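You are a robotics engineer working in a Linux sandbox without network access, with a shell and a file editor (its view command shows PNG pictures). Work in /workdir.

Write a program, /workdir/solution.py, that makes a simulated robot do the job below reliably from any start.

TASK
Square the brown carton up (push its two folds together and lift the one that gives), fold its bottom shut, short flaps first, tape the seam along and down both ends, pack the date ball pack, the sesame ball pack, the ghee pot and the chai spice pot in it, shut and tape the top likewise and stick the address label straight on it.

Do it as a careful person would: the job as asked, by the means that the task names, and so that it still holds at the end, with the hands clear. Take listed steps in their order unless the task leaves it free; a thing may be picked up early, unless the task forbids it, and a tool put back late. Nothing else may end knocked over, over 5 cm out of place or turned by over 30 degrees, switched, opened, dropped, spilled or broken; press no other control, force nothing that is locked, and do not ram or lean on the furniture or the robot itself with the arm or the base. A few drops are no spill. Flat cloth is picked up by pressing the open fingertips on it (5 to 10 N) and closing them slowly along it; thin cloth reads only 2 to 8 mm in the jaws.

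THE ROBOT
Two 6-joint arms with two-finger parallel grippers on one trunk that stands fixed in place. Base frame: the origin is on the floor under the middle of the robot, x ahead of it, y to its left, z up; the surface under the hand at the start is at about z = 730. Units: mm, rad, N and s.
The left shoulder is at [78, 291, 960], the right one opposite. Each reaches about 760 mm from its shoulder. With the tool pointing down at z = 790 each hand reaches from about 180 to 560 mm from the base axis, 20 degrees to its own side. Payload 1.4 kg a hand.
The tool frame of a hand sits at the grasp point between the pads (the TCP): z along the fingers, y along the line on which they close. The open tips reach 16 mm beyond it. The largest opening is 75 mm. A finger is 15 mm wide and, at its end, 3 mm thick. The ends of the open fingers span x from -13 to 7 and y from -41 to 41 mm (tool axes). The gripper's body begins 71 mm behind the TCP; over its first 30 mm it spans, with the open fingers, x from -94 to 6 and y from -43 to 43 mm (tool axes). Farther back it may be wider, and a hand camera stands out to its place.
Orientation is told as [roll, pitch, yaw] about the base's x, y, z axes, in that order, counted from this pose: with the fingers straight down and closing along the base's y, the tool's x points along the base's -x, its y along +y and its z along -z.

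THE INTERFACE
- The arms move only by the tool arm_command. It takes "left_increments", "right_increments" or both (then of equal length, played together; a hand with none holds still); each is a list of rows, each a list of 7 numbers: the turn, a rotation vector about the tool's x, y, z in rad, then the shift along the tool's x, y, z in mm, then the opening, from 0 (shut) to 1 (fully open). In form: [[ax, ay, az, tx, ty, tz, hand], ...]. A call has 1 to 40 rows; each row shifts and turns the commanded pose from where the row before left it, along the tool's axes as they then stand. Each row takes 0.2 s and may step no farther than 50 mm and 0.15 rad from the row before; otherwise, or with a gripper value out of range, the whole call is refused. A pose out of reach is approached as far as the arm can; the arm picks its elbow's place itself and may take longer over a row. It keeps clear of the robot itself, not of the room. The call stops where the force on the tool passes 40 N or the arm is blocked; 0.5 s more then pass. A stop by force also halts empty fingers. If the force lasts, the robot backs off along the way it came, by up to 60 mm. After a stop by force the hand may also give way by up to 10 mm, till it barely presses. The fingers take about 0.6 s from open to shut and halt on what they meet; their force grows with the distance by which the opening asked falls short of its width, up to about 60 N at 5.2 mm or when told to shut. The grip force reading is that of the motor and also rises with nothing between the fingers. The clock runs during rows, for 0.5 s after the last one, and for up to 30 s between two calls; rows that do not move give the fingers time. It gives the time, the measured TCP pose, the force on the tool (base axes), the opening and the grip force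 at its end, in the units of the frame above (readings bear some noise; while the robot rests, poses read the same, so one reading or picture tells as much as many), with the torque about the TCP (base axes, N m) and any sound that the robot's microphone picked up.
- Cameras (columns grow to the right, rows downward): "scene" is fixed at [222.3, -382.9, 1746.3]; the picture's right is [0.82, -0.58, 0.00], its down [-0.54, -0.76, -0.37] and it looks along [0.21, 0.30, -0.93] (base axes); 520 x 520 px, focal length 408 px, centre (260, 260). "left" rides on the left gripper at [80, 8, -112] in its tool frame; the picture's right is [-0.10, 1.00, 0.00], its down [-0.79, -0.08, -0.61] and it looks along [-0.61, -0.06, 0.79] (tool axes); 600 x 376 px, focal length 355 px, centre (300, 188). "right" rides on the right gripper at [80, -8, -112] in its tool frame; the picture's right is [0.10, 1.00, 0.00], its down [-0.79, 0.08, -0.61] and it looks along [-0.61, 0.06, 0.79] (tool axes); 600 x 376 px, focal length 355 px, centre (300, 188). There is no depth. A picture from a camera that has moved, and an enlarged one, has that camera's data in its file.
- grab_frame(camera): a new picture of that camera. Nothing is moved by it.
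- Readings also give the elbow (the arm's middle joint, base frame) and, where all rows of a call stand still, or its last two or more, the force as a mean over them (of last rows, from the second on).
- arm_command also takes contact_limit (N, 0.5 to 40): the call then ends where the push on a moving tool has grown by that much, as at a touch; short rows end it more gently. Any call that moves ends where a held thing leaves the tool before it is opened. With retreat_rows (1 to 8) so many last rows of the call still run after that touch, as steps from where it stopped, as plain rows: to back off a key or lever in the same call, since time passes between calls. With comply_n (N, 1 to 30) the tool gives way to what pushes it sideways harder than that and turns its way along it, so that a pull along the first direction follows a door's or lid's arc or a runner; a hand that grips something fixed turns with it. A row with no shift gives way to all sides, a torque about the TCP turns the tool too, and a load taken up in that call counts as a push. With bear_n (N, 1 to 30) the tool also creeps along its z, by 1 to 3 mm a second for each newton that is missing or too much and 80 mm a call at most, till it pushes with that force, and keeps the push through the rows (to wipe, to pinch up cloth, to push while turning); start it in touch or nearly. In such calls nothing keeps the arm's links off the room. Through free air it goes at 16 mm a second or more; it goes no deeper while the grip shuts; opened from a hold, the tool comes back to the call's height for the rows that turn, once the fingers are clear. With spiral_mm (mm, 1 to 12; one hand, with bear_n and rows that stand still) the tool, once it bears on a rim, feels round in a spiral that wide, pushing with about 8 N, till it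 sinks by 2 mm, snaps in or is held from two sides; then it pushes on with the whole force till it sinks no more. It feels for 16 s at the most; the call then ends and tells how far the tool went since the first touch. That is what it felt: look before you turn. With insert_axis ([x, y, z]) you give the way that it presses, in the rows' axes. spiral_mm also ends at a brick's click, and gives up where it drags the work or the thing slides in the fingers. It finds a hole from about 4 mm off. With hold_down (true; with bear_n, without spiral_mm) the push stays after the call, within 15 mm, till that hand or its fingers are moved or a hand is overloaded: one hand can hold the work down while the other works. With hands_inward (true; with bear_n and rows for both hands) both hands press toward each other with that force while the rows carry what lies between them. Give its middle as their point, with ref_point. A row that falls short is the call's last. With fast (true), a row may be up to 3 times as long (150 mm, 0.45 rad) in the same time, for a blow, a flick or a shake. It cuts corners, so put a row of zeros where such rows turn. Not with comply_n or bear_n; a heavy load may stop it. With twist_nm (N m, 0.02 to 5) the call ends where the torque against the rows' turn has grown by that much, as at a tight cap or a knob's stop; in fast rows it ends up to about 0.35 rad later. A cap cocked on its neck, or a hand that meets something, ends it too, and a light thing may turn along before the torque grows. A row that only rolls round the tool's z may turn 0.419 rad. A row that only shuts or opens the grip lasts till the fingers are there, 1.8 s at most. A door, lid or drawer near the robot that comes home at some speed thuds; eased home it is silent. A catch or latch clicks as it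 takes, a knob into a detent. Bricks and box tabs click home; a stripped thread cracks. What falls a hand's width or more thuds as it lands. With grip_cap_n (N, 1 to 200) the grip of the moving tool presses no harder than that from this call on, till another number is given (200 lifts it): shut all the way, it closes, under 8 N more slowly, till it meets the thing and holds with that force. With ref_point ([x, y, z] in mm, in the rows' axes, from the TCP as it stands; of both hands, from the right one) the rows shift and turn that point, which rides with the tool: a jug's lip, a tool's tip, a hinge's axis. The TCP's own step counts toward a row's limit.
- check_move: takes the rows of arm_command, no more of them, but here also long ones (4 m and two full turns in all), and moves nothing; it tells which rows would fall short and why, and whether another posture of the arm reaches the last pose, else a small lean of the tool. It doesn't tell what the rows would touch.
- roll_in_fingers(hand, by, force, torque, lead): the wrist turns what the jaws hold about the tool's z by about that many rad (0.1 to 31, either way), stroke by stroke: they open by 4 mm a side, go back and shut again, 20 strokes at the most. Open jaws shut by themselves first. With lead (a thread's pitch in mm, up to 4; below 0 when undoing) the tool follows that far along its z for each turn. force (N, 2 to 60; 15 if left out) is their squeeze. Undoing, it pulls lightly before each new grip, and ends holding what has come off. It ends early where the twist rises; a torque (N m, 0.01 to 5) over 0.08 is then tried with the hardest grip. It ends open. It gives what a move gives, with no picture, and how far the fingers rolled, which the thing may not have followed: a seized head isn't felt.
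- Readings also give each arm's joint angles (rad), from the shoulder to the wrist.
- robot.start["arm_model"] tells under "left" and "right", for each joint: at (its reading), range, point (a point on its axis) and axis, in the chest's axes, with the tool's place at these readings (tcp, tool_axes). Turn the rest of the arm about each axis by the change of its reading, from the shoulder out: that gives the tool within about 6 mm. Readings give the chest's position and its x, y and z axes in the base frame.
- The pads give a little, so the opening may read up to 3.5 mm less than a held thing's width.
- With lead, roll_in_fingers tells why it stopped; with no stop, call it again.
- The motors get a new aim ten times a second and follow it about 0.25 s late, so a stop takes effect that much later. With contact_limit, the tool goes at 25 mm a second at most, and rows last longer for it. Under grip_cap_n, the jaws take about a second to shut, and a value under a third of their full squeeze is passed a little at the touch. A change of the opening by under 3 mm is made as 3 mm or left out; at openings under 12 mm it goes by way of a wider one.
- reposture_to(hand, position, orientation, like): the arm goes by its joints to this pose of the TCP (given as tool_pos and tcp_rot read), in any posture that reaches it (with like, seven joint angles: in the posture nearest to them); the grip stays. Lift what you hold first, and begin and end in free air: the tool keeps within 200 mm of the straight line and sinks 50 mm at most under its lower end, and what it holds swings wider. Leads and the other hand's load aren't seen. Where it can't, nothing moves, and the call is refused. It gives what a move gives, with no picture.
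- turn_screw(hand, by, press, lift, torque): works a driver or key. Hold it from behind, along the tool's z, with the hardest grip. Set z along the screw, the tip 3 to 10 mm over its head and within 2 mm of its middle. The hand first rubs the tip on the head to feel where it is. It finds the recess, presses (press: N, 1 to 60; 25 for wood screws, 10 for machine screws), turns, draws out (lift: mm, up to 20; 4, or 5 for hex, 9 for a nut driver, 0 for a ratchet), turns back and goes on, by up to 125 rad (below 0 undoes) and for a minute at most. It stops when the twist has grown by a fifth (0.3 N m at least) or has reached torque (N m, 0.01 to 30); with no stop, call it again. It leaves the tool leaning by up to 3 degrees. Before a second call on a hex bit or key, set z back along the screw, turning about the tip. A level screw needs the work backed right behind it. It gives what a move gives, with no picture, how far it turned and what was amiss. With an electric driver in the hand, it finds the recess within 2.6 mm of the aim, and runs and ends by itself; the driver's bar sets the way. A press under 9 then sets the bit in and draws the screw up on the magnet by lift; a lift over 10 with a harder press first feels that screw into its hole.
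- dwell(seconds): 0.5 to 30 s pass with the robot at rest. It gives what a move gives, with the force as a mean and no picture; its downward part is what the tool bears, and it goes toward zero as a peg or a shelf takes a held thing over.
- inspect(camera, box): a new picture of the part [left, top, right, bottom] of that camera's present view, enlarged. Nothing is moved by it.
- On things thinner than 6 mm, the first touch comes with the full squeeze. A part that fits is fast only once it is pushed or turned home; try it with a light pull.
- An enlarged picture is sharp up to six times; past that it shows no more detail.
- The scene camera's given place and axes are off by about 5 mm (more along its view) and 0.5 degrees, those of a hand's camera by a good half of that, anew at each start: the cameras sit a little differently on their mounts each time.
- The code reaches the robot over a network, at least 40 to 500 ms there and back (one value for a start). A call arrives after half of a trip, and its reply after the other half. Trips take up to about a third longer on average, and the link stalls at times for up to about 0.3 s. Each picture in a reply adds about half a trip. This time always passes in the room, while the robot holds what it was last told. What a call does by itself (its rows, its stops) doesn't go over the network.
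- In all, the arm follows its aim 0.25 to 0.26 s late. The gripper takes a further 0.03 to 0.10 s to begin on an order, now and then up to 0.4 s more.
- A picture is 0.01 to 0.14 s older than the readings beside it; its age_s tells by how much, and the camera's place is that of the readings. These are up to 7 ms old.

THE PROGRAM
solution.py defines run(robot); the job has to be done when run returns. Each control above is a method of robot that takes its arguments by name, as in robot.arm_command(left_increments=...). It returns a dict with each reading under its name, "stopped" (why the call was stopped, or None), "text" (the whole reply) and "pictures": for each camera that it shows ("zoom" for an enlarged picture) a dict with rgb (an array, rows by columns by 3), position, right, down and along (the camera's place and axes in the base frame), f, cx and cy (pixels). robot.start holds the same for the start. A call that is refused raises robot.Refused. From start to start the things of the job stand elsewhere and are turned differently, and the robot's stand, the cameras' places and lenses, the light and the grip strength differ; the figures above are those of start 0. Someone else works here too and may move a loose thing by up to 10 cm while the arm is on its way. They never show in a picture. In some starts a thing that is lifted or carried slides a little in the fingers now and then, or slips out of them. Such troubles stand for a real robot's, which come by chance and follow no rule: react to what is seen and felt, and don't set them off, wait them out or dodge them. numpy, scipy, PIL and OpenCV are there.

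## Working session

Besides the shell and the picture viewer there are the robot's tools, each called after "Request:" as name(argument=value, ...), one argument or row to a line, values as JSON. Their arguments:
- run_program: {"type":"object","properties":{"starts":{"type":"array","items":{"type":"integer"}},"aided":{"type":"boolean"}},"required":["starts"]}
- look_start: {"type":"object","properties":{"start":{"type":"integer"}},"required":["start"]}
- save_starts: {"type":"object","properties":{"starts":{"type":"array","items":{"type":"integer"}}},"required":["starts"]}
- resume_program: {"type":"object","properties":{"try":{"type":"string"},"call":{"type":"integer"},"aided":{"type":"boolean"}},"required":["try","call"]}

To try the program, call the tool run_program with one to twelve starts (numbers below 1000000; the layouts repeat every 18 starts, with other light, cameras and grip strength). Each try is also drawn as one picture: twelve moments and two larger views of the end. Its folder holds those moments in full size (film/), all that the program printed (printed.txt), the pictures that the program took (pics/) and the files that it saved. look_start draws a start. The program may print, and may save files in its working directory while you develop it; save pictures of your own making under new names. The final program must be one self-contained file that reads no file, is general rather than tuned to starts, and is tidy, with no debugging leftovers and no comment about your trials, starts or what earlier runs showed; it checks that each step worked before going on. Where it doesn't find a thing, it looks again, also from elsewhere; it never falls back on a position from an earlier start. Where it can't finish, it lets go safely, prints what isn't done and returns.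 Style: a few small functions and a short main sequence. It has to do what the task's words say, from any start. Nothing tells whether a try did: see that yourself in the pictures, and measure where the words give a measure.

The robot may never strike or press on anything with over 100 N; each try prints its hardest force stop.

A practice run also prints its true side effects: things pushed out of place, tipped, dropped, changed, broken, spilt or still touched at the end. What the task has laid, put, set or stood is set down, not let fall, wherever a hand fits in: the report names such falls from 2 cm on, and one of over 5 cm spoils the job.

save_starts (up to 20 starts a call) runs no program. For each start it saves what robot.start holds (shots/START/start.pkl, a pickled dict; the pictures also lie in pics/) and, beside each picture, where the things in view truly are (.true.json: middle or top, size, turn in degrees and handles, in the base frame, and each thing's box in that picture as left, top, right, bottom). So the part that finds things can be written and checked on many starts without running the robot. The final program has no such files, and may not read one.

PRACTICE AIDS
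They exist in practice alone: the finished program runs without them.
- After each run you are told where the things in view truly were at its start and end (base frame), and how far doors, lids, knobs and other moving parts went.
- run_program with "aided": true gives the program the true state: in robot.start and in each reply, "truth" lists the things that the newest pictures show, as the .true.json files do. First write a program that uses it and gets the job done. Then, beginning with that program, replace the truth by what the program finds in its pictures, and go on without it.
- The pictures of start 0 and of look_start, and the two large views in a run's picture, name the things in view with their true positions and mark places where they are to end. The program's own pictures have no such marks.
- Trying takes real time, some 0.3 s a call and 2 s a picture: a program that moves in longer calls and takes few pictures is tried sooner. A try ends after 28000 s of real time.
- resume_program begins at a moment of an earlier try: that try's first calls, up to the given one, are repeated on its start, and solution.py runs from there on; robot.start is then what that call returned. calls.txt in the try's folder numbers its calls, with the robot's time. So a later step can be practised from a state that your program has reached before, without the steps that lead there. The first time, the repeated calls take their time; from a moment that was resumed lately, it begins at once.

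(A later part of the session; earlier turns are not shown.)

Request:
run_program(
  starts=[198,203,214,215,217,219,221,225,232],
  aided=true,
)

```text
start 198: the program ran to its end; ended at 926 s after 421 calls; force stops 0; side effects: post carton back is still touched; post carton right bottom is still touched; picture: runs/101_start198/film.png
truly, at the start (base frame, mm): brown carton middle [407.0, -113.0, 732.0], turned -91.0 degrees; date ball pack middle [558.0, 227.0, 761.0], turned -75.0 degrees; brown carton inside top [362.0, -112.0, 808.0], turned -91.0 degrees; sesame ball pack middle [476.0, 205.0, 761.0], turned -75.0 degrees; ghee pot middle [373.0, 224.0, 763.0], turned -75.0 degrees; chai spice pot middle [396.0, 137.0, 761.0], turned -75.0 degrees; address label middle [694.0, -15.0, 805.0], turned -72.0 degrees; brown carton left bottom flap middle [323.0, -77.0, 738.0], turned to 0.0 degrees (shut 90.0, open 0.0); brown carton front bottom flap middle [318.0, -112.0, 732.0], turned to 0.0 degrees (shut 90.0, open 0.0); brown carton left wall middle [408.0, -78.0, 738.0], turned to 2.0 degrees (shut 90.0, open 0.0); brown carton back bottom flap middle [316.0, -262.0, 741.0], turned to 0.0 degrees (shut 90.0, open 0.0); brown carton left top flap middle [493.0, -79.0, 738.0], turned to 0.0 degrees (shut 90.0, open 0.0); brown carton back wall middle [405.0, -263.0, 741.0], turned to 178.0 degrees (shut 90.0, open 0.0); brown carton front top flap middle [496.0, -115.0, 732.0], turned to 0.0 degrees (shut 90.0, open 0.0); brown carton right bottom flap middle [319.0, -297.0, 734.0], turned to -0.0 degrees (shut 90.0, open 0.0); brown carton right wall middle [404.0, -298.0, 734.0], turned to 2.0 degrees (shut 90.0, open 0.0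)
truly, at the end (base frame, mm): brown carton middle [413.0, -104.0, 732.0], turned -72.0 degrees; date ball pack middle [558.0, 227.0, 761.0], turned -75.0 degrees; ghee pot middle [373.0, 224.0, 763.0], turned -75.0 degrees; chai spice pot middle [396.0, 137.0, 761.0], turned -75.0 degrees; address label middle [694.0, -15.0, 805.0], turned -72.0 degrees; brown carton right bottom flap middle [376.0, -193.0, 807.0], turned to 67.0 degrees (shut 90.0, open 0.0); brown carton back wall middle [411.0, -98.0, 885.0], turned to 87.4 degrees (shut 90.0, open 0.0); brown carton right wall middle [446.0, -208.0, 809.0], turned to 92.6 degrees (shut 90.0, open 0.0); brown carton front bottom flap middle [328.0, -131.0, 732.0], turned to 0.0 degrees (shut 90.0, open 0.0); brown carton left wall middle [378.0, 6.0, 808.0], turned to 92.6 degrees (shut 90.0, open 0.0); brown carton back top flap middle [496.0, -71.0, 885.0], turned to 0.0 degrees (shut 90.0, open 0.0); brown carton back bottom flap middle [326.0, -124.0, 886.0], turned to -1.3 degrees (shut 90.0, open 0.0); brown carton left top flap middle [460.0, 31.0, 808.0], turned to 1.0 degrees (shut 90.0, open 0.0); brown carton right top flap middle [527.0, -182.0, 808.0], turned to -0.0 degrees (shut 90.0, open 0.0); brown carton front top flap middle [498.0, -78.0, 732.0], turned to 0.8 degrees (shut 90.0, open 0.0); red tape gun middle [373.0, -490.0, 759.0], turned 19.0 degrees
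truly, parts that move: brown carton left bottom flap turns from 90 (shut) to 0 (open) degrees: 0 at the start, 0 to 79.2 on the way, 38.6 at the end; brown carton front bottom flap turns from 90 (shut) to 0 (open) degrees: 0 at the start, -1.6 to 0.1 on the way, 0 at the end; brown carton left wall turns from 90 (shut) to 0 (open) degrees: 2 at the start, 2 to 135 on the way, 92.6 at the end; brown carton back bottom flap turns from 90 (shut) to 0 (open) degrees: 0 at the start, -2.2 to 0 on the way, -1.3 at the end; brown carton left top flap turns from 90 (shut) to 0 (open) degrees: 0 at the start, 0 to 4.5 on the way, 1 at the end; brown carton back wall turns from 90 (shut) to 0 (open) degrees: 178 at the start, 45 to 178 on the way, 87.4 at the end; brown carton front top flap turns from 90 (shut) to 0 (open) degrees: 0 at the start, 0 to 0.8 on the way, 0.8 at the end; brown carton right bottom flap turns from 90 (shut) to 0 (open) degrees: -0 at the start, -0 to 68.4 on the way, 67 at the end
  FAILED #7 @245 the flap has not been bent ['crease_short_flap:1424']
  FAILED #7 @303 the flap has not been bent ['crease_short_flap:1424']
  FAILED #7 @362 the flap has not been bent ['crease_short_flap:1424']
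  FAILED #7 @420 the flap has not been bent ['crease_short_flap:1424']

start 203: the program ran to its end; ended at 2230 s after 1210 calls; force stops 0; side effects: post gun is still touched; picture: runs/101_start203/film.png
truly, at the start (base frame, mm): brown carton middle [472.0, -166.0, 732.0], turned -95.0 degrees; date ball pack middle [667.0, 158.0, 761.0], turned -115.0 degrees; brown carton inside top [427.0, -162.0, 808.0], turned -95.0 degrees; sesame ball pack middle [590.0, 194.0, 761.0], turned -115.0 degrees; ghee pot middle [523.0, 275.0, 763.0], turned -115.0 degrees; chai spice pot middle [485.0, 194.0, 761.0], turned -115.0 degrees; address label middle [744.0, -22.0, 805.0], turned -88.0 degrees; brown carton left bottom flap middle [390.0, -123.0, 738.0], turned to 0.0 degrees (shut 90.0, open 0.0); brown carton front bottom flap middle [383.0, -158.0, 732.0], turned to 0.0 degrees (shut 90.0, open 0.0); brown carton left wall middle [475.0, -131.0, 738.0], turned to 2.0 degrees (shut 90.0, open 0.0); brown carton back bottom flap middle [369.0, -307.0, 741.0], turned to 0.0 degrees (shut 90.0, open 0.0); order board middle [576.0, 200.0, 736.0], turned -115.0 degrees; brown carton left top flap middle [560.0, -139.0, 738.0], turned to 0.0 degrees (shut 90.0, open 0.0); brown carton back wall middle [458.0, -316.0, 741.0], turned to 178.0 degrees (shut 90.0, open 0.0); brown carton front top flap middle [560.0, -175.0, 732.0], turned to 0.0 degrees (shut 90.0, open 0.0); brown carton back top flap middle [546.0, -324.0, 741.0], turned to 0.0 degrees (shut 90.0, open 0.0)
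truly, at the end (base frame, mm): brown carton middle [505.0, -59.0, 782.0], turned -43.0 degrees; address label middle [744.0, -22.0, 805.0], turned -88.0 degrees; brown carton left top flap middle [400.0, -67.0, 829.0], turned to 89.9 degrees (shut 90.0, open 0.0); red tape gun middle [419.0, -475.0, 856.0], turned 27.0 degrees; brown carton left wall middle [372.0, -41.0, 782.0], turned to 88.7 degrees (shut 90.0, open 0.0); brown carton front top flap middle [479.0, -87.0, 833.0], turned to 90.2 degrees (shut 90.0, open 0.0); brown carton back top flap middle [429.0, -146.0, 833.0], turned to 90.0 degrees (shut 90.0, open 0.0); brown carton back wall middle [403.0, -175.0, 782.0], turned to 91.3 degrees (shut 90.0, open 0.0); brown carton right top flap middle [508.0, -167.0, 827.0], turned to 93.0 degrees (shut 90.0, open 0.0); brown carton right wall middle [536.0, -193.0, 782.0], turned to 88.7 degrees (shut 90.0, open 0.0); order board middle [576.0, 200.0, 736.0], turned -115.0 degrees; label feeder middle [770.0, -21.0, 767.0], turned -88.0 degrees; carton leaflet middle [755.0, -334.0, 863.0], turned -89.0 degrees
truly, parts that move: brown carton left bottom flap turns from 90 (shut) to 0 (open) degrees: 0 at the start, 0 to 109 on the way, 89.7 at the end; brown carton front bottom flap turns from 90 (shut) to 0 (open) degrees: 0 at the start, -3.2 to 90.7 on the way, 90 at the end; brown carton left wall turns from 90 (shut) to 0 (open) degrees: 2 at the start, 2 to 135 on the way, 88.7 at the end; brown carton back bottom flap turns from 90 (shut) to 0 (open) degrees: 0 at the start, -3.7 to 90.4 on the way, 90 at the end; brown carton left top flap turns from 90 (shut) to 0 (open) degrees: 0 at the start, 0 to 97.9 on the way, 89.9 at the end; brown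 carton back wall turns from 90 (shut) to 0 (open) degrees: 178 at the start, 45 to 178 on the way, 91.3 at the end; brown carton front top flap turns from 90 (shut) to 0 (open) degrees: 0 at the start, -4.8 to 90.3 on the way, 90.2 at the end; brown carton back top flap turns from 90 (shut) to 0 (open) degrees: 0 at the start, -2.1 to 90.6 on the way, 90 at the end
  FAILED #18 @980 the tape was not heard to run all the way ['tape_seam:1690']
  FAILED #18 @1019 a hand is held up ['tape_seam:1676', 'follow:795']
  FAILED #18 @1154 a hand is held up ['tape_seam:1683', 'follow:795']
  FAILED #18 @1209 a hand is held up ['tape_seam:1676', 'follow:795']

start 214: the program ran to its end; ended at 363 s after 165 calls; force stops 0; side effects: none; picture: runs/101_start214/film.png
truly, at the start (base frame, mm): brown carton middle [393.0, -279.0, 732.0], turned -104.0 degrees; date ball pack middle [405.0, 150.0, 761.0], turned 22.0 degrees; brown carton inside top [350.0, -268.0, 808.0], turned -104.0 degrees; sesame ball pack middle [437.0, 71.0, 761.0], turned 22.0 degrees; ghee pot middle [432.0, -34.0, 763.0], turned 22.0 degrees; chai spice pot middle [515.0, 1.0, 761.0], turned 22.0 degrees; address label middle [634.0, -97.0, 805.0], turned -101.0 degrees; brown carton left bottom flap middle [319.0, -224.0, 738.0], turned to 0.0 degrees (shut 90.0, open 0.0); brown carton front bottom flap middle [307.0, -257.0, 732.0], turned to 0.0 degrees (shut 90.0, open 0.0); brown carton left wall middle [401.0, -245.0, 738.0], turned to 2.0 degrees (shut 90.0, open 0.0); order board middle [443.0, 57.0, 736.0], turned 22.0 degrees; brown carton left top flap middle [484.0, -265.0, 738.0], turned to 0.0 degrees (shut 90.0, open 0.0); brown carton back bottom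 flap middle [270.0, -403.0, 741.0], turned to 0.0 degrees (shut 90.0, open 0.0); brown carton front top flap middle [479.0, -300.0, 732.0], turned to 0.0 degrees (shut 90.0, open 0.0); brown carton back wall middle [357.0, -424.0, 741.0], turned to 178.0 degrees (shut 90.0, open 0.0); brown carton back top flap middle [443.0, -446.0, 741.0], turned to 0.0 degrees (shut 90.0, open 0.0)
truly, at the end (base frame, mm): brown carton middle [385.0, -304.0, 732.0], turned -105.0 degrees; date ball pack middle [405.0, 150.0, 761.0], turned 22.0 degrees; sesame ball pack middle [437.0, 71.0, 761.0], turned 22.0 degrees; ghee pot middle [432.0, -34.0, 763.0], turned 22.0 degrees; chai spice pot middle [515.0, 1.0, 761.0], turned 22.0 degrees; address label middle [634.0, -97.0, 805.0], turned -101.0 degrees; brown carton back bottom flap middle [297.0, -291.0, 885.0], turned to 0.0 degrees (shut 90.0, open 0.0); brown carton left bottom flap middle [331.0, -179.0, 809.0], turned to 0.0 degrees (shut 90.0, open 0.0); brown carton back wall middle [382.0, -314.0, 885.0], turned to 94.1 degrees (shut 90.0, open 0.0); brown carton left wall middle [413.0, -201.0, 809.0], turned to 85.9 degrees (shut 90.0, open 0.0); brown carton right bottom flap middle [273.0, -395.0, 808.0], turned to -0.0 degrees (shut 90.0, open 0.0); brown carton front bottom flap middle [299.0, -281.0, 732.0], turned to 0.1 degrees (shut 90.0, open 0.0); brown carton back top flap middle [468.0, -338.0, 885.0], turned to 0.0 degrees (shut 90.0, open 0.0); brown carton right wall middle [355.0, -417.0, 808.0], turned to 85.9 degrees (shut 90.0, open 0.0); brown carton left top flap middle [495.0, -224.0, 809.0], turned to 0.0 degrees (shut 90.0, open 0.0); brown carton right top flap middle [437.0, -439.0,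 808.0], turned to -0.0 degrees (shut 90.0, open 0.0)
truly, parts that move: brown carton left bottom flap turns from 90 (shut) to 0 (open) degrees: 0 at the start, 0 to 0 on the way, 0 at the end; brown carton front bottom flap turns from 90 (shut) to 0 (open) degrees: 0 at the start, 0 to 0.1 on the way, 0.1 at the end; brown carton left wall turns from 90 (shut) to 0 (open) degrees: 2 at the start, 2 to 135 on the way, 85.9 at the end; brown carton left top flap turns from 90 (shut) to 0 (open) degrees: 0 at the start, 0 to 0 on the way, 0 at the end; brown carton back bottom flap turns from 90 (shut) to 0 (open) degrees: 0 at the start, 0 to 0 on the way, 0 at the end; brown carton front top flap turns from 90 (shut) to 0 (open) degrees: 0 at the start, 0 to 0.1 on the way, 0 at the end; brown carton back wall turns from 90 (shut) to 0 (open) degrees: 178 at the start, 45 to 178 on the way, 94.1 at the end; brown carton back top flap turns from 90 (shut) to 0 (open) degrees: 0 at the start, 0 to 0 on the way, 0 at the end
25 * bot.tries, turn=20)
    ~~~~~~^^^^^^^^^^^^^^^^^^^^^^^^^^^^^^^^^^^^^^^^^^^^^^^^^^^^^^^^^^^^^^^^^^^^
  File "solution.py", line 914, in locate
    if glance(bot, shapes, arms, reach, turn):
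       ~~~~~~^^^^^^^^^^^^^^^^^^^^^^^^^^^^^^^^
  File "solution.py", line 2054, in <lambda>
    new = functools.wraps(old)(lambda *a, **k: f(old, *a, **k))
                                               ~^^^^^^^^^^^^^^
  File "solution.py", line 2064, in _
    k = int(np.argmax([f[1] for f in LOG['fits']])); pose, score, sure = LOG['fits'][k]; thing = shapes[k]
                                                                                                 ~~~~~~^^^
IndexError: tuple index out of range

start 215: the program ran to its end; ended at 919 s after 396 calls; force stops 0; side effects: none; picture: runs/101_start215/film.png
truly, at the start (base frame, mm): brown carton middle [480.0, -203.0, 732.0], turned -85.0 degrees; date ball pack middle [356.0, 173.0, 761.0], turned 39.0 degrees; brown carton inside top [436.0, -207.0, 808.0], turned -85.0 degrees; sesame ball pack middle [410.0, 107.0, 761.0], turned 39.0 degrees; ghee pot middle [434.0, 5.0, 763.0], turned 39.0 degrees; chai spice pot middle [504.0, 62.0, 761.0], turned 39.0 degrees; address label middle [663.0, -50.0, 805.0], turned -102.0 degrees; order board middle [419.0, 96.0, 736.0], turned 39.0 degrees; brown carton left bottom flap middle [393.0, -175.0, 738.0], turned to 0.0 degrees (shut 90.0, open 0.0); brown carton front bottom flap middle [392.0, -210.0, 732.0], turned to 0.0 degrees (shut 90.0, open 0.0); brown carton left wall middle [477.0, -168.0, 738.0], turned to 2.0 degrees (shut 90.0, open 0.0); brown carton back bottom flap middle [404.0, -360.0, 741.0], turned to 0.0 degrees (shut 90.0, open 0.0); brown carton left top flap middle [562.0, -161.0, 738.0], turned to 0.0 degrees (shut 90.0, open 0.0); brown carton back wall middle [493.0, -353.0, 741.0], turned to 178.0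 degrees (shut 90.0, open 0.0); brown carton front top flap middle [569.0, -196.0, 732.0], turned to 0.0 degrees (shut 90.0, open 0.0); brown carton back top flap middle [581.0, -345.0, 741.0], turned to 0.0 degrees (shut 90.0, open 0.0)
truly, at the end (base frame, mm): date ball pack middle [356.0, 173.0, 761.0], turned 39.0 degrees; sesame ball pack middle [410.0, 107.0, 761.0], turned 39.0 degrees; ghee pot middle [434.0, 5.0, 763.0], turned 39.0 degrees; chai spice pot middle [504.0, 62.0, 761.0], turned 39.0 degrees; address label middle [663.0, -50.0, 805.0], turned -102.0 degrees; order board middle [419.0, 96.0, 736.0], turned 39.0 degrees
truly, parts that move: brown carton left bottom flap turns from 90 (shut) to 0 (open) degrees: 0 at the start, 0 to 75.1 on the way, 36.7 at the end; brown carton front bottom flap turns from 90 (shut) to 0 (open) degrees: 0 at the start, -1 to 0.3 on the way, -0.6 at the end; brown carton left wall turns from 90 (shut) to 0 (open) degrees: 2 at the start, 2 to 135 on the way, 85 at the end; brown carton back bottom flap turns from 90 (shut) to 0 (open) degrees: 0 at the start, -3 to 0 on the way, -1.3 at the end; brown carton left top flap turns from 90 (shut) to 0 (open) degrees: 0 at the start, 0 to 3.5 on the way, 1 at the end; brown carton back wall turns from 90 (shut) to 0 (open) degrees: 178 at the start, 45 to 178 on the way, 95.1 at the end; brown carton front top flap turns from 90 (shut) to 0 (open) degrees: 0 at the start, 0 to 0.9 on the way, 0.9 at the end; brown carton back top flap turns from 90 (shut) to 0 (open) degrees: 0 at the start, 0 to 0 on the way, 0 at the end
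  FAILED #7 @244 the flap has not been bent ['crease_short_flap:1424']
  FAILED #7 @305 the flap has not been bent ['crease_short_flap:1424']
  FAILED #7 @364 the flap has not been bent ['crease_short_flap:1424']
  FAILED #7 @395 it has gone out of square ['crease_short_flap:1412', 'lay_ready:1300']

start 217: the program ran to its end; ended at 2187 s after 1130 calls; force stops 0; side effects: none; picture: runs/101_start217/film.png
truly, at the start (base frame, mm): brown carton middle [327.0, -235.0, 732.0], turned -92.0 degrees; date ball pack middle [380.0, 35.0, 761.0], turned -148.0 degrees; brown carton inside top [282.0, -233.0, 808.0], turned -92.0 degrees; sesame ball pack middle [335.0, 106.0, 761.0], turned -148.0 degrees; ghee pot middle [322.0, 211.0, 763.0], turned -148.0 degrees; chai spice pot middle [246.0, 163.0, 761.0], turned -148.0 degrees; address label middle [587.0, -53.0, 805.0], turned -93.0 degrees; brown carton left top flap middle [413.0, -202.0, 738.0], turned to 0.0 degrees (shut 90.0, open 0.0); brown carton left wall middle [328.0, -199.0, 738.0], turned to 2.0 degrees (shut 90.0, open 0.0); order board middle [327.0, 119.0, 736.0], turned -148.0 degrees; brown carton front top flap middle [416.0, -238.0, 732.0], turned to 0.0 degrees (shut 90.0, open 0.0); brown carton left bottom flap middle [243.0, -196.0, 738.0], turned to 0.0 degrees (shut 90.0, open 0.0); brown carton front bottom flap middle [238.0, -231.0, 732.0], turned to 0.0 degrees (shut 90.0, open 0.0); brown carton back top flap middle [410.0, -388.0, 741.0], turned to 0.0 degrees (shut 90.0, open 0.0); brown carton back wall middle [322.0, -384.0, 741.0], turned to 178.0 degrees (shut 90.0, open 0.0); brown carton right top flap middle [405.0, -422.0, 734.0], turned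 to -0.0 degrees (shut 90.0, open 0.0)
truly, at the end (base frame, mm): brown carton middle [459.0, -211.0, 782.0], turned -61.0 degrees; address label middle [416.0, -229.0, 835.0], turned -153.0 degrees; order board middle [327.0, 119.0, 736.0], turned -148.0 degrees; red tape gun middle [326.0, -612.0, 759.0], turned 11.0 degrees
truly, parts that move: brown carton left top flap turns from 90 (shut) to 0 (open) degrees: 0 at the start, 0 to 97.8 on the way, 89.8 at the end; brown carton left wall turns from 90 (shut) to 0 (open) degrees: 2 at the start, 2 to 135 on the way, 89.3 at the end; brown carton front top flap turns from 90 (shut) to 0 (open) degrees: 0 at the start, 0 to 90.3 on the way, 90.1 at the end; brown carton left bottom flap turns from 90 (shut) to 0 (open) degrees: 0 at the start, 0 to 112.1 on the way, 89.7 at the end; brown carton front bottom flap turns from 90 (shut) to 0 (open) degrees: 0 at the start, -2.2 to 91 on the way, 90 at the end; brown carton back top flap turns from 90 (shut) to 0 (open) degrees: 0 at the start, -1.7 to 90.7 on the way, 89.8 at the end; brown carton back wall turns from 90 (shut) to 0 (open) degrees: 178 at the start, 45 to 178 on the way, 90.7 at the end; brown carton right top flap turns from 90 (shut) to 0 (open) degrees: -0 at the start, -8.4 to 172 on the way, 94.8 at the end
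END 22 @ 1130

start 219: the program ran to its end; ended at 2590 s after 1203 calls; force stops 0; side effects: none; picture: runs/101_start219/film.png
truly, at the start (base frame, mm): brown carton middle [362.0, -220.0, 732.0], turned -112.0 degrees; date ball pack middle [320.0, 30.0, 761.0], turned -167.0 degrees; brown carton inside top [321.0, -204.0, 808.0], turned -112.0 degrees; sesame ball pack middle [301.0, 113.0, 761.0], turned -167.0 degrees; ghee pot middle [324.0, 216.0, 763.0], turned -167.0 degrees; chai spice pot middle [236.0, 196.0, 761.0], turned -167.0 degrees; address label middle [545.0, -45.0, 805.0], turned -102.0 degrees; brown carton left wall middle [375.0, -188.0, 738.0], turned to 2.0 degrees (shut 90.0, open 0.0); brown carton left bottom flap middle [297.0, -156.0, 738.0], turned to 0.0 degrees (shut 90.0, open 0.0); brown carton front bottom flap middle [280.0, -187.0, 732.0], turned to 0.0 degrees (shut 90.0, open 0.0); brown carton left top flap middle [454.0, -219.0, 738.0], turned to 0.0 degrees (shut 90.0, open 0.0); order board middle [297.0, 128.0, 736.0], turned -167.0 degrees; brown carton front top flap middle [445.0, -253.0, 732.0], turned to 0.0 degrees (shut 90.0, open 0.0); brown carton back wall middle [306.0, -359.0, 741.0], turned to 178.0 degrees (shut 90.0, open 0.0); brown carton back bottom flap middle [224.0, -326.0, 741.0], turned to 0.0 degrees (shut 90.0, open 0.0); brown carton back top flap middle [389.0, -393.0, 741.0], turned to 0.0 degrees (shut 90.0, open 0.0)
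truly, at the end (base frame, mm): brown carton middle [493.0, -168.0, 782.0], turned -52.0 degrees; address label middle [454.0, -196.0, 835.0], turned -141.0 degrees; order board middle [297.0, 128.0, 736.0], turned -167.0 degrees
truly, parts that move: brown carton left wall turns from 90 (shut) to 0 (open) degrees: 2 at the start, 2 to 135 on the way, 87.4 at the end; brown carton left bottom flap turns from 90 (shut) to 0 (open) degrees: 0 at the start, 0 to 106.6 on the way, 89.7 at the end; brown carton front bottom flap turns from 90 (shut) to 0 (open) degrees: 0 at the start, -2.8 to 90.7 on the way, 90 at the end; brown carton left top flap turns from 90 (shut) to 0 (open) degrees: 0 at the start, 0 to 97.9 on the way, 89.8 at the end; brown carton front top flap turns from 90 (shut) to 0 (open) degrees: 0 at the start, -1.7 to 90.3 on the way, 90.1 at the end; brown carton back wall turns from 90 (shut) to 0 (open) degrees: 178 at the start, 45 to 178 on the way, 92.6 at the end; brown carton back bottom flap turns from 90 (shut) to 0 (open) degrees: 0 at the start, -1.8 to 90.3 on the way, 90 at the end; brown carton back top flap turns from 90 (shut) to 0 (open) degrees: 0 at the start, -1.3 to 90.4 on the way, 89.8 at the end
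  FAILED #1 @95 the tape gun has slipped from the fingers ['clear_gun:1578', 'move_gun:1566', 'pick_gun:1561', 'grasp:1535', 'go:769', 'move:738', 'heed:754']
  FAILED #5 @243 the carton is not to be seen ['lay_ready:1299', 'locate:925']
END 22 @ 1203

start 221: the program ran to its end; ended at 1956 s after 1025 calls; force stops 0; side effects: none; picture: runs/101_start221/film.png
truly, at the start (base frame, mm): brown carton middle [472.0, -167.0, 732.0], turned -95.0 degrees; date ball pack middle [667.0, 157.0, 761.0], turned -115.0 degrees; brown carton inside top [427.0, -162.0, 808.0], turned -95.0 degrees; sesame ball pack middle [590.0, 194.0, 761.0], turned -115.0 degrees; ghee pot middle [523.0, 275.0, 763.0], turned -115.0 degrees; chai spice pot middle [485.0, 193.0, 761.0], turned -115.0 degrees; address label middle [744.0, -23.0, 805.0], turned -88.0 degrees; brown carton left bottom flap middle [390.0, -124.0, 738.0], turned to 0.0 degrees (shut 90.0, open 0.0); brown carton front bottom flap middle [383.0, -158.0, 732.0], turned to 0.0 degrees (shut 90.0, open 0.0); brown carton left wall middle [475.0, -132.0, 738.0], turned to 2.0 degrees (shut 90.0, open 0.0); brown carton back bottom flap middle [369.0, -307.0, 741.0], turned to 0.0 degrees (shut 90.0, open 0.0); brown carton left top flap middle [559.0, -140.0, 738.0], turned to 0.0 degrees (shut 90.0, open 0.0); brown carton back wall middle [458.0, -316.0, 741.0], turned to 178.0 degrees (shut 90.0, open 0.0); brown carton front top flap middle [560.0, -175.0, 732.0], turned to 0.0 degrees (shut 90.0, open 0.0); brown carton back top flap middle [546.0, -324.0, 741.0], turned to 0.0 degrees (shut 90.0, open 0.0)
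truly, at the end (base frame, mm): brown carton middle [484.0, -26.0, 782.0], turned -42.0 degrees; address label middle [449.0, -60.0, 835.0], turned -132.0 degrees; order board middle [576.0, 200.0, 736.0], turned -115.0 degrees; brown carton left wall middle [352.0, -11.0, 782.0], turned to 87.5 degrees (shut 90.0, open 0.0); brown carton left top flap middle [381.0, -35.0, 829.0], turned to 89.8 degrees (shut 90.0, open 0.0)
truly, parts that move: brown carton left bottom flap turns from 90 (shut) to 0 (open) degrees: 0 at the start, 0 to 105.4 on the way, 89.7 at the end; brown carton front bottom flap turns from 90 (shut) to 0 (open) degrees: 0 at the start, -3.8 to 90.6 on the way, 90 at the end; brown carton left wall turns from 90 (shut) to 0 (open) degrees: 2 at the start, 2 to 135 on the way, 87.5 at the end; brown carton back bottom flap turns from 90 (shut) to 0 (open) degrees: 0 at the start, -2.9 to 90.3 on the way, 90 at the end; brown carton left top flap turns from 90 (shut) to 0 (open) degrees: 0 at the start, 0 to 98 on the way, 89.8 at the end; brown carton back wall turns from 90 (shut) to 0 (open) degrees: 178 at the start, 45 to 178 on the way, 92.5 at the end; brown carton front top flap turns from 90 (shut) to 0 (open) degrees: 0 at the start, 0 to 90.3 on the way, 90.2 at the end; brown carton back top flap turns from 90 (shut) to 0 (open) degrees: 0 at the start, -2 to 90.5 on the way, 89.8 at the end
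END 22 @ 1025

start 225: the program ran to its end; ended at 1152 s after 591 calls; force stops 0; side effects: none; picture: runs/101_start225/film.png
truly, at the start (base frame, mm): brown carton middle [411.0, -243.0, 732.0], turned -75.0 degrees; date ball pack middle [329.0, 112.0, 761.0], turned 102.0 degrees; brown carton inside top [368.0, -255.0, 808.0], turned -75.0 degrees; sesame ball pack middle [412.0, 130.0, 761.0], turned 102.0 degrees; ghee pot middle [515.0, 107.0, 763.0], turned 102.0 degrees; chai spice pot middle [495.0, 195.0, 761.0], turned 102.0 degrees; address label middle [679.0, -27.0, 805.0], turned -90.0 degrees; brown carton left wall middle [402.0, -209.0, 738.0], turned to 2.0 degrees (shut 90.0, open 0.0); brown carton left bottom flap middle [320.0, -232.0, 738.0], turned to 0.0 degrees (shut 90.0, open 0.0); brown carton front bottom flap middle [325.0, -266.0, 732.0], turned to 0.0 degrees (shut 90.0, open 0.0); brown carton left top flap middle [484.0, -187.0, 738.0], turned to 0.0 degrees (shut 90.0, open 0.0); brown carton front top flap middle [497.0, -220.0, 732.0], turned to 0.0 degrees (shut 90.0, open 0.0); brown carton back wall middle [450.0, -388.0, 741.0], turned to 178.0 degrees (shut 90.0, open 0.0); brown carton back bottom flap middle [365.0, -411.0, 741.0], turned to 0.0 degrees (shut 90.0, open 0.0); brown carton back top flap middle [536.0, -365.0, 741.0], turned to 0.0 degrees (shut 90.0, open 0.0); carton leaflet middle [745.0, -327.0, 863.0], turned -95.0 degrees
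truly, at the end (base frame, mm): brown carton middle [512.0, -37.0, 782.0], turned -45.0 degrees; date ball pack middle [359.0, 107.0, 761.0], turned 103.0 degrees; brown carton inside top [458.0, -91.0, 738.0], turned -45.0 degrees; sesame ball pack middle [412.0, 130.0, 761.0], turned 102.0 degrees; ghee pot middle [515.0, 107.0, 763.0], turned 102.0 degrees; chai spice pot middle [495.0, 195.0, 761.0], turned 102.0 degrees; address label middle [679.0, -27.0, 805.0], turned -90.0 degrees; brown carton left top flap middle [381.0, -15.0, 867.0], turned to 0.9 degrees (shut 90.0, open 0.0); brown carton left wall middle [381.0, -15.0, 782.0], turned to 87.4 degrees (shut 90.0, open 0.0); order board middle [427.0, 134.0, 736.0], turned 102.0 degrees; brown carton left bottom flap middle [409.0, -41.0, 736.0], turned to 89.8 degrees (shut 90.0, open 0.0); brown carton front top flap middle [511.0, -37.0, 871.0], turned to 1.2 degrees (shut 90.0, open 0.0); brown carton front bottom flap middle [485.0, -64.0, 732.0], turned to 90.2 degrees (shut 90.0, open 0.0); brown carton back top flap middle [408.0, -150.0, 871.0], turned to 0.3 degrees (shut 90.0, open 0.0); brown carton back wall middle [408.0, -150.0, 782.0], turned to 92.6 degrees (shut 90.0, open 0.0); brown carton back bottom flap middle [435.0, -123.0, 732.0], turned to 90.1 degrees (shut 90.0, open 0.0)
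truly, parts that move: brown carton left wall turns from 90 (shut) to 0 (open) degrees: 2 at the start, 2 to 135 on the way, 87.4 at the end; brown carton left bottom flap turns from 90 (shut) to 0 (open) degrees: 0 at the start, 0 to 107.8 on the way, 89.8 at the end; brown carton front bottom flap turns from 90 (shut) to 0 (open) degrees: 0 at the start, -3.9 to 90.8 on the way, 90.2 at the end; brown carton left top flap turns from 90 (shut) to 0 (open) degrees: 0 at the start, 0 to 5.3 on the way, 0.9 at the end; brown carton front top flap turns from 90 (shut) to 0 (open) degrees: 0 at the start, 0 to 5.9 on the way, 1.2 at the end; brown carton back wall turns from 90 (shut) to 0 (open) degrees: 178 at the start, 45 to 178 on the way, 92.6 at the end; brown carton back bottom flap turns from 90 (shut) to 0 (open) degrees: 0 at the start, -3 to 90.3 on the way, 90.1 at the end; brown carton back top flap turns from 90 (shut) to 0 (open) degrees: 0 at the start, -2.1 to 1.4 on the way, 0.3 at the end
ing, plan)[left][1:]}, 1.5, 12)
                      ~~~~~~~~^^^^^^^^^^^^^^^^^^
  File "solution.py", line 934, in approach
    there = glance(bot, [thing], plans, 110, None) or confirmed
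            ~~~~~~^^^^^^^^^^^^^^^^^^^^^^^^^^^^^^^^
  File "solution.py", line 2054, in <lambda>
    new = functools.wraps(old)(lambda *a, **k: f(old, *a, **k))
                                               ~^^^^^^^^^^^^^^
  File "solution.py", line 2064, in _
    k = int(np.argmax([f[1] for f in LOG['fits']])); pose, score, sure = LOG['fits'][k]; thing = shapes[k]
                                                                                                 ~~~~~~^^^
IndexError: list index out of range

start 232: the program ran to its end; ended at 2912 s after 1438 calls; force stops 0; side effects: none; picture: runs/101_start232/film.png
truly, at the start (base frame, mm): brown carton middle [393.0, -279.0, 732.0], turned -104.0 degrees; date ball pack middle [405.0, 150.0, 761.0], turned 22.0 degrees; brown carton inside top [350.0, -268.0, 808.0], turned -104.0 degrees; sesame ball pack middle [437.0, 71.0, 761.0], turned 22.0 degrees; ghee pot middle [432.0, -34.0, 763.0], turned 22.0 degrees; chai spice pot middle [515.0, 1.0, 761.0], turned 22.0 degrees; address label middle [634.0, -97.0, 805.0], turned -101.0 degrees; brown carton left wall middle [401.0, -245.0, 738.0], turned to 2.0 degrees (shut 90.0, open 0.0); brown carton left bottom flap middle [319.0, -224.0, 738.0], turned to 0.0 degrees (shut 90.0, open 0.0); brown carton front bottom flap middle [307.0, -257.0, 732.0], turned to 0.0 degrees (shut 90.0, open 0.0); brown carton left top flap middle [484.0, -265.0, 738.0], turned to 0.0 degrees (shut 90.0, open 0.0); brown carton front top flap middle [479.0, -300.0, 732.0], turned to 0.0 degrees (shut 90.0, open 0.0); brown carton back wall middle [357.0, -424.0, 741.0], turned to 178.0 degrees (shut 90.0, open 0.0); order board middle [443.0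, 57.0, 736.0], turned 22.0 degrees; brown carton back bottom flap middle [270.0, -403.0, 741.0], turned to 0.0 degrees (shut 90.0, open 0.0); brown carton back top flap middle [443.0, -446.0, 741.0], turned to 0.0 degrees (shut 90.0, open 0.0)
truly, at the end (base frame, mm): brown carton middle [529.0, -186.0, 782.0], turned -53.0 degrees; address label middle [488.0, -209.0, 835.0], turned -142.0 degrees; order board middle [443.0, 57.0, 736.0], turned 22.0 degrees
truly, parts that move: brown carton left wall turns from 90 (shut) to 0 (open) degrees: 2 at the start, 2 to 135 on the way, 87.4 at the end; brown carton left bottom flap turns from 90 (shut) to 0 (open) degrees: 0 at the start, 0 to 131.8 on the way, 89.7 at the end; brown carton front bottom flap turns from 90 (shut) to 0 (open) degrees: 0 at the start, -2.6 to 91.2 on the way, 90 at the end; brown carton left top flap turns from 90 (shut) to 0 (open) degrees: 0 at the start, 0 to 98.1 on the way, 89.8 at the end; brown carton front top flap turns from 90 (shut) to 0 (open) degrees: 0 at the start, -1.5 to 90.3 on the way, 90.1 at the end; brown carton back wall turns from 90 (shut) to 0 (open) degrees: 178 at the start, 45 to 178 on the way, 92.6 at the end; brown carton back bottom flap turns from 90 (shut) to 0 (open) degrees: 0 at the start, -1.5 to 90.3 on the way, 90 at the end; brown carton back top flap turns from 90 (shut) to 0 (open) degrees: 0 at the start, -6.5 to 90.4 on the way, 89.7 at the end
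  FAILED #9 @439 a hand is held up ['fold_shut:1517', 'fold_far_flap:1504', 'follow:795']
  FAILED #9 @477 a hand is held up ['fold_shut:1516', 'fold_near_flap:1480', 'follow:795']
  FAILED #11 @772 it does not stand that way up ['turn_over:1339', 'stand:1331']
END 22 @ 1438
```

```bash
cd /workdir; ls runs | tail -20; wc -l src/*.py
```

```text
099_start194
099_start196
099_start197
100_start198
100_start202
100_start203
100_start208
100_start210
100_start211
100_start213
100_start214
101_start198
101_start203
101_start214
101_start215
101_start217
101_start219
101_start221
101_start225
101_start232
   372 src/a_core.py
   167 src/b_see.py
   150 src/c_things.py
   177 src/d_bot.py
   228 src/e_look.py
   256 src/f_square.py
   170 src/g_fold.py
   170 src/h_gun.py
    96 src/i_pack.py
    82 src/j_label.py
    52 src/k_main.py
   276 src/z_dev.py
  2196 total
```

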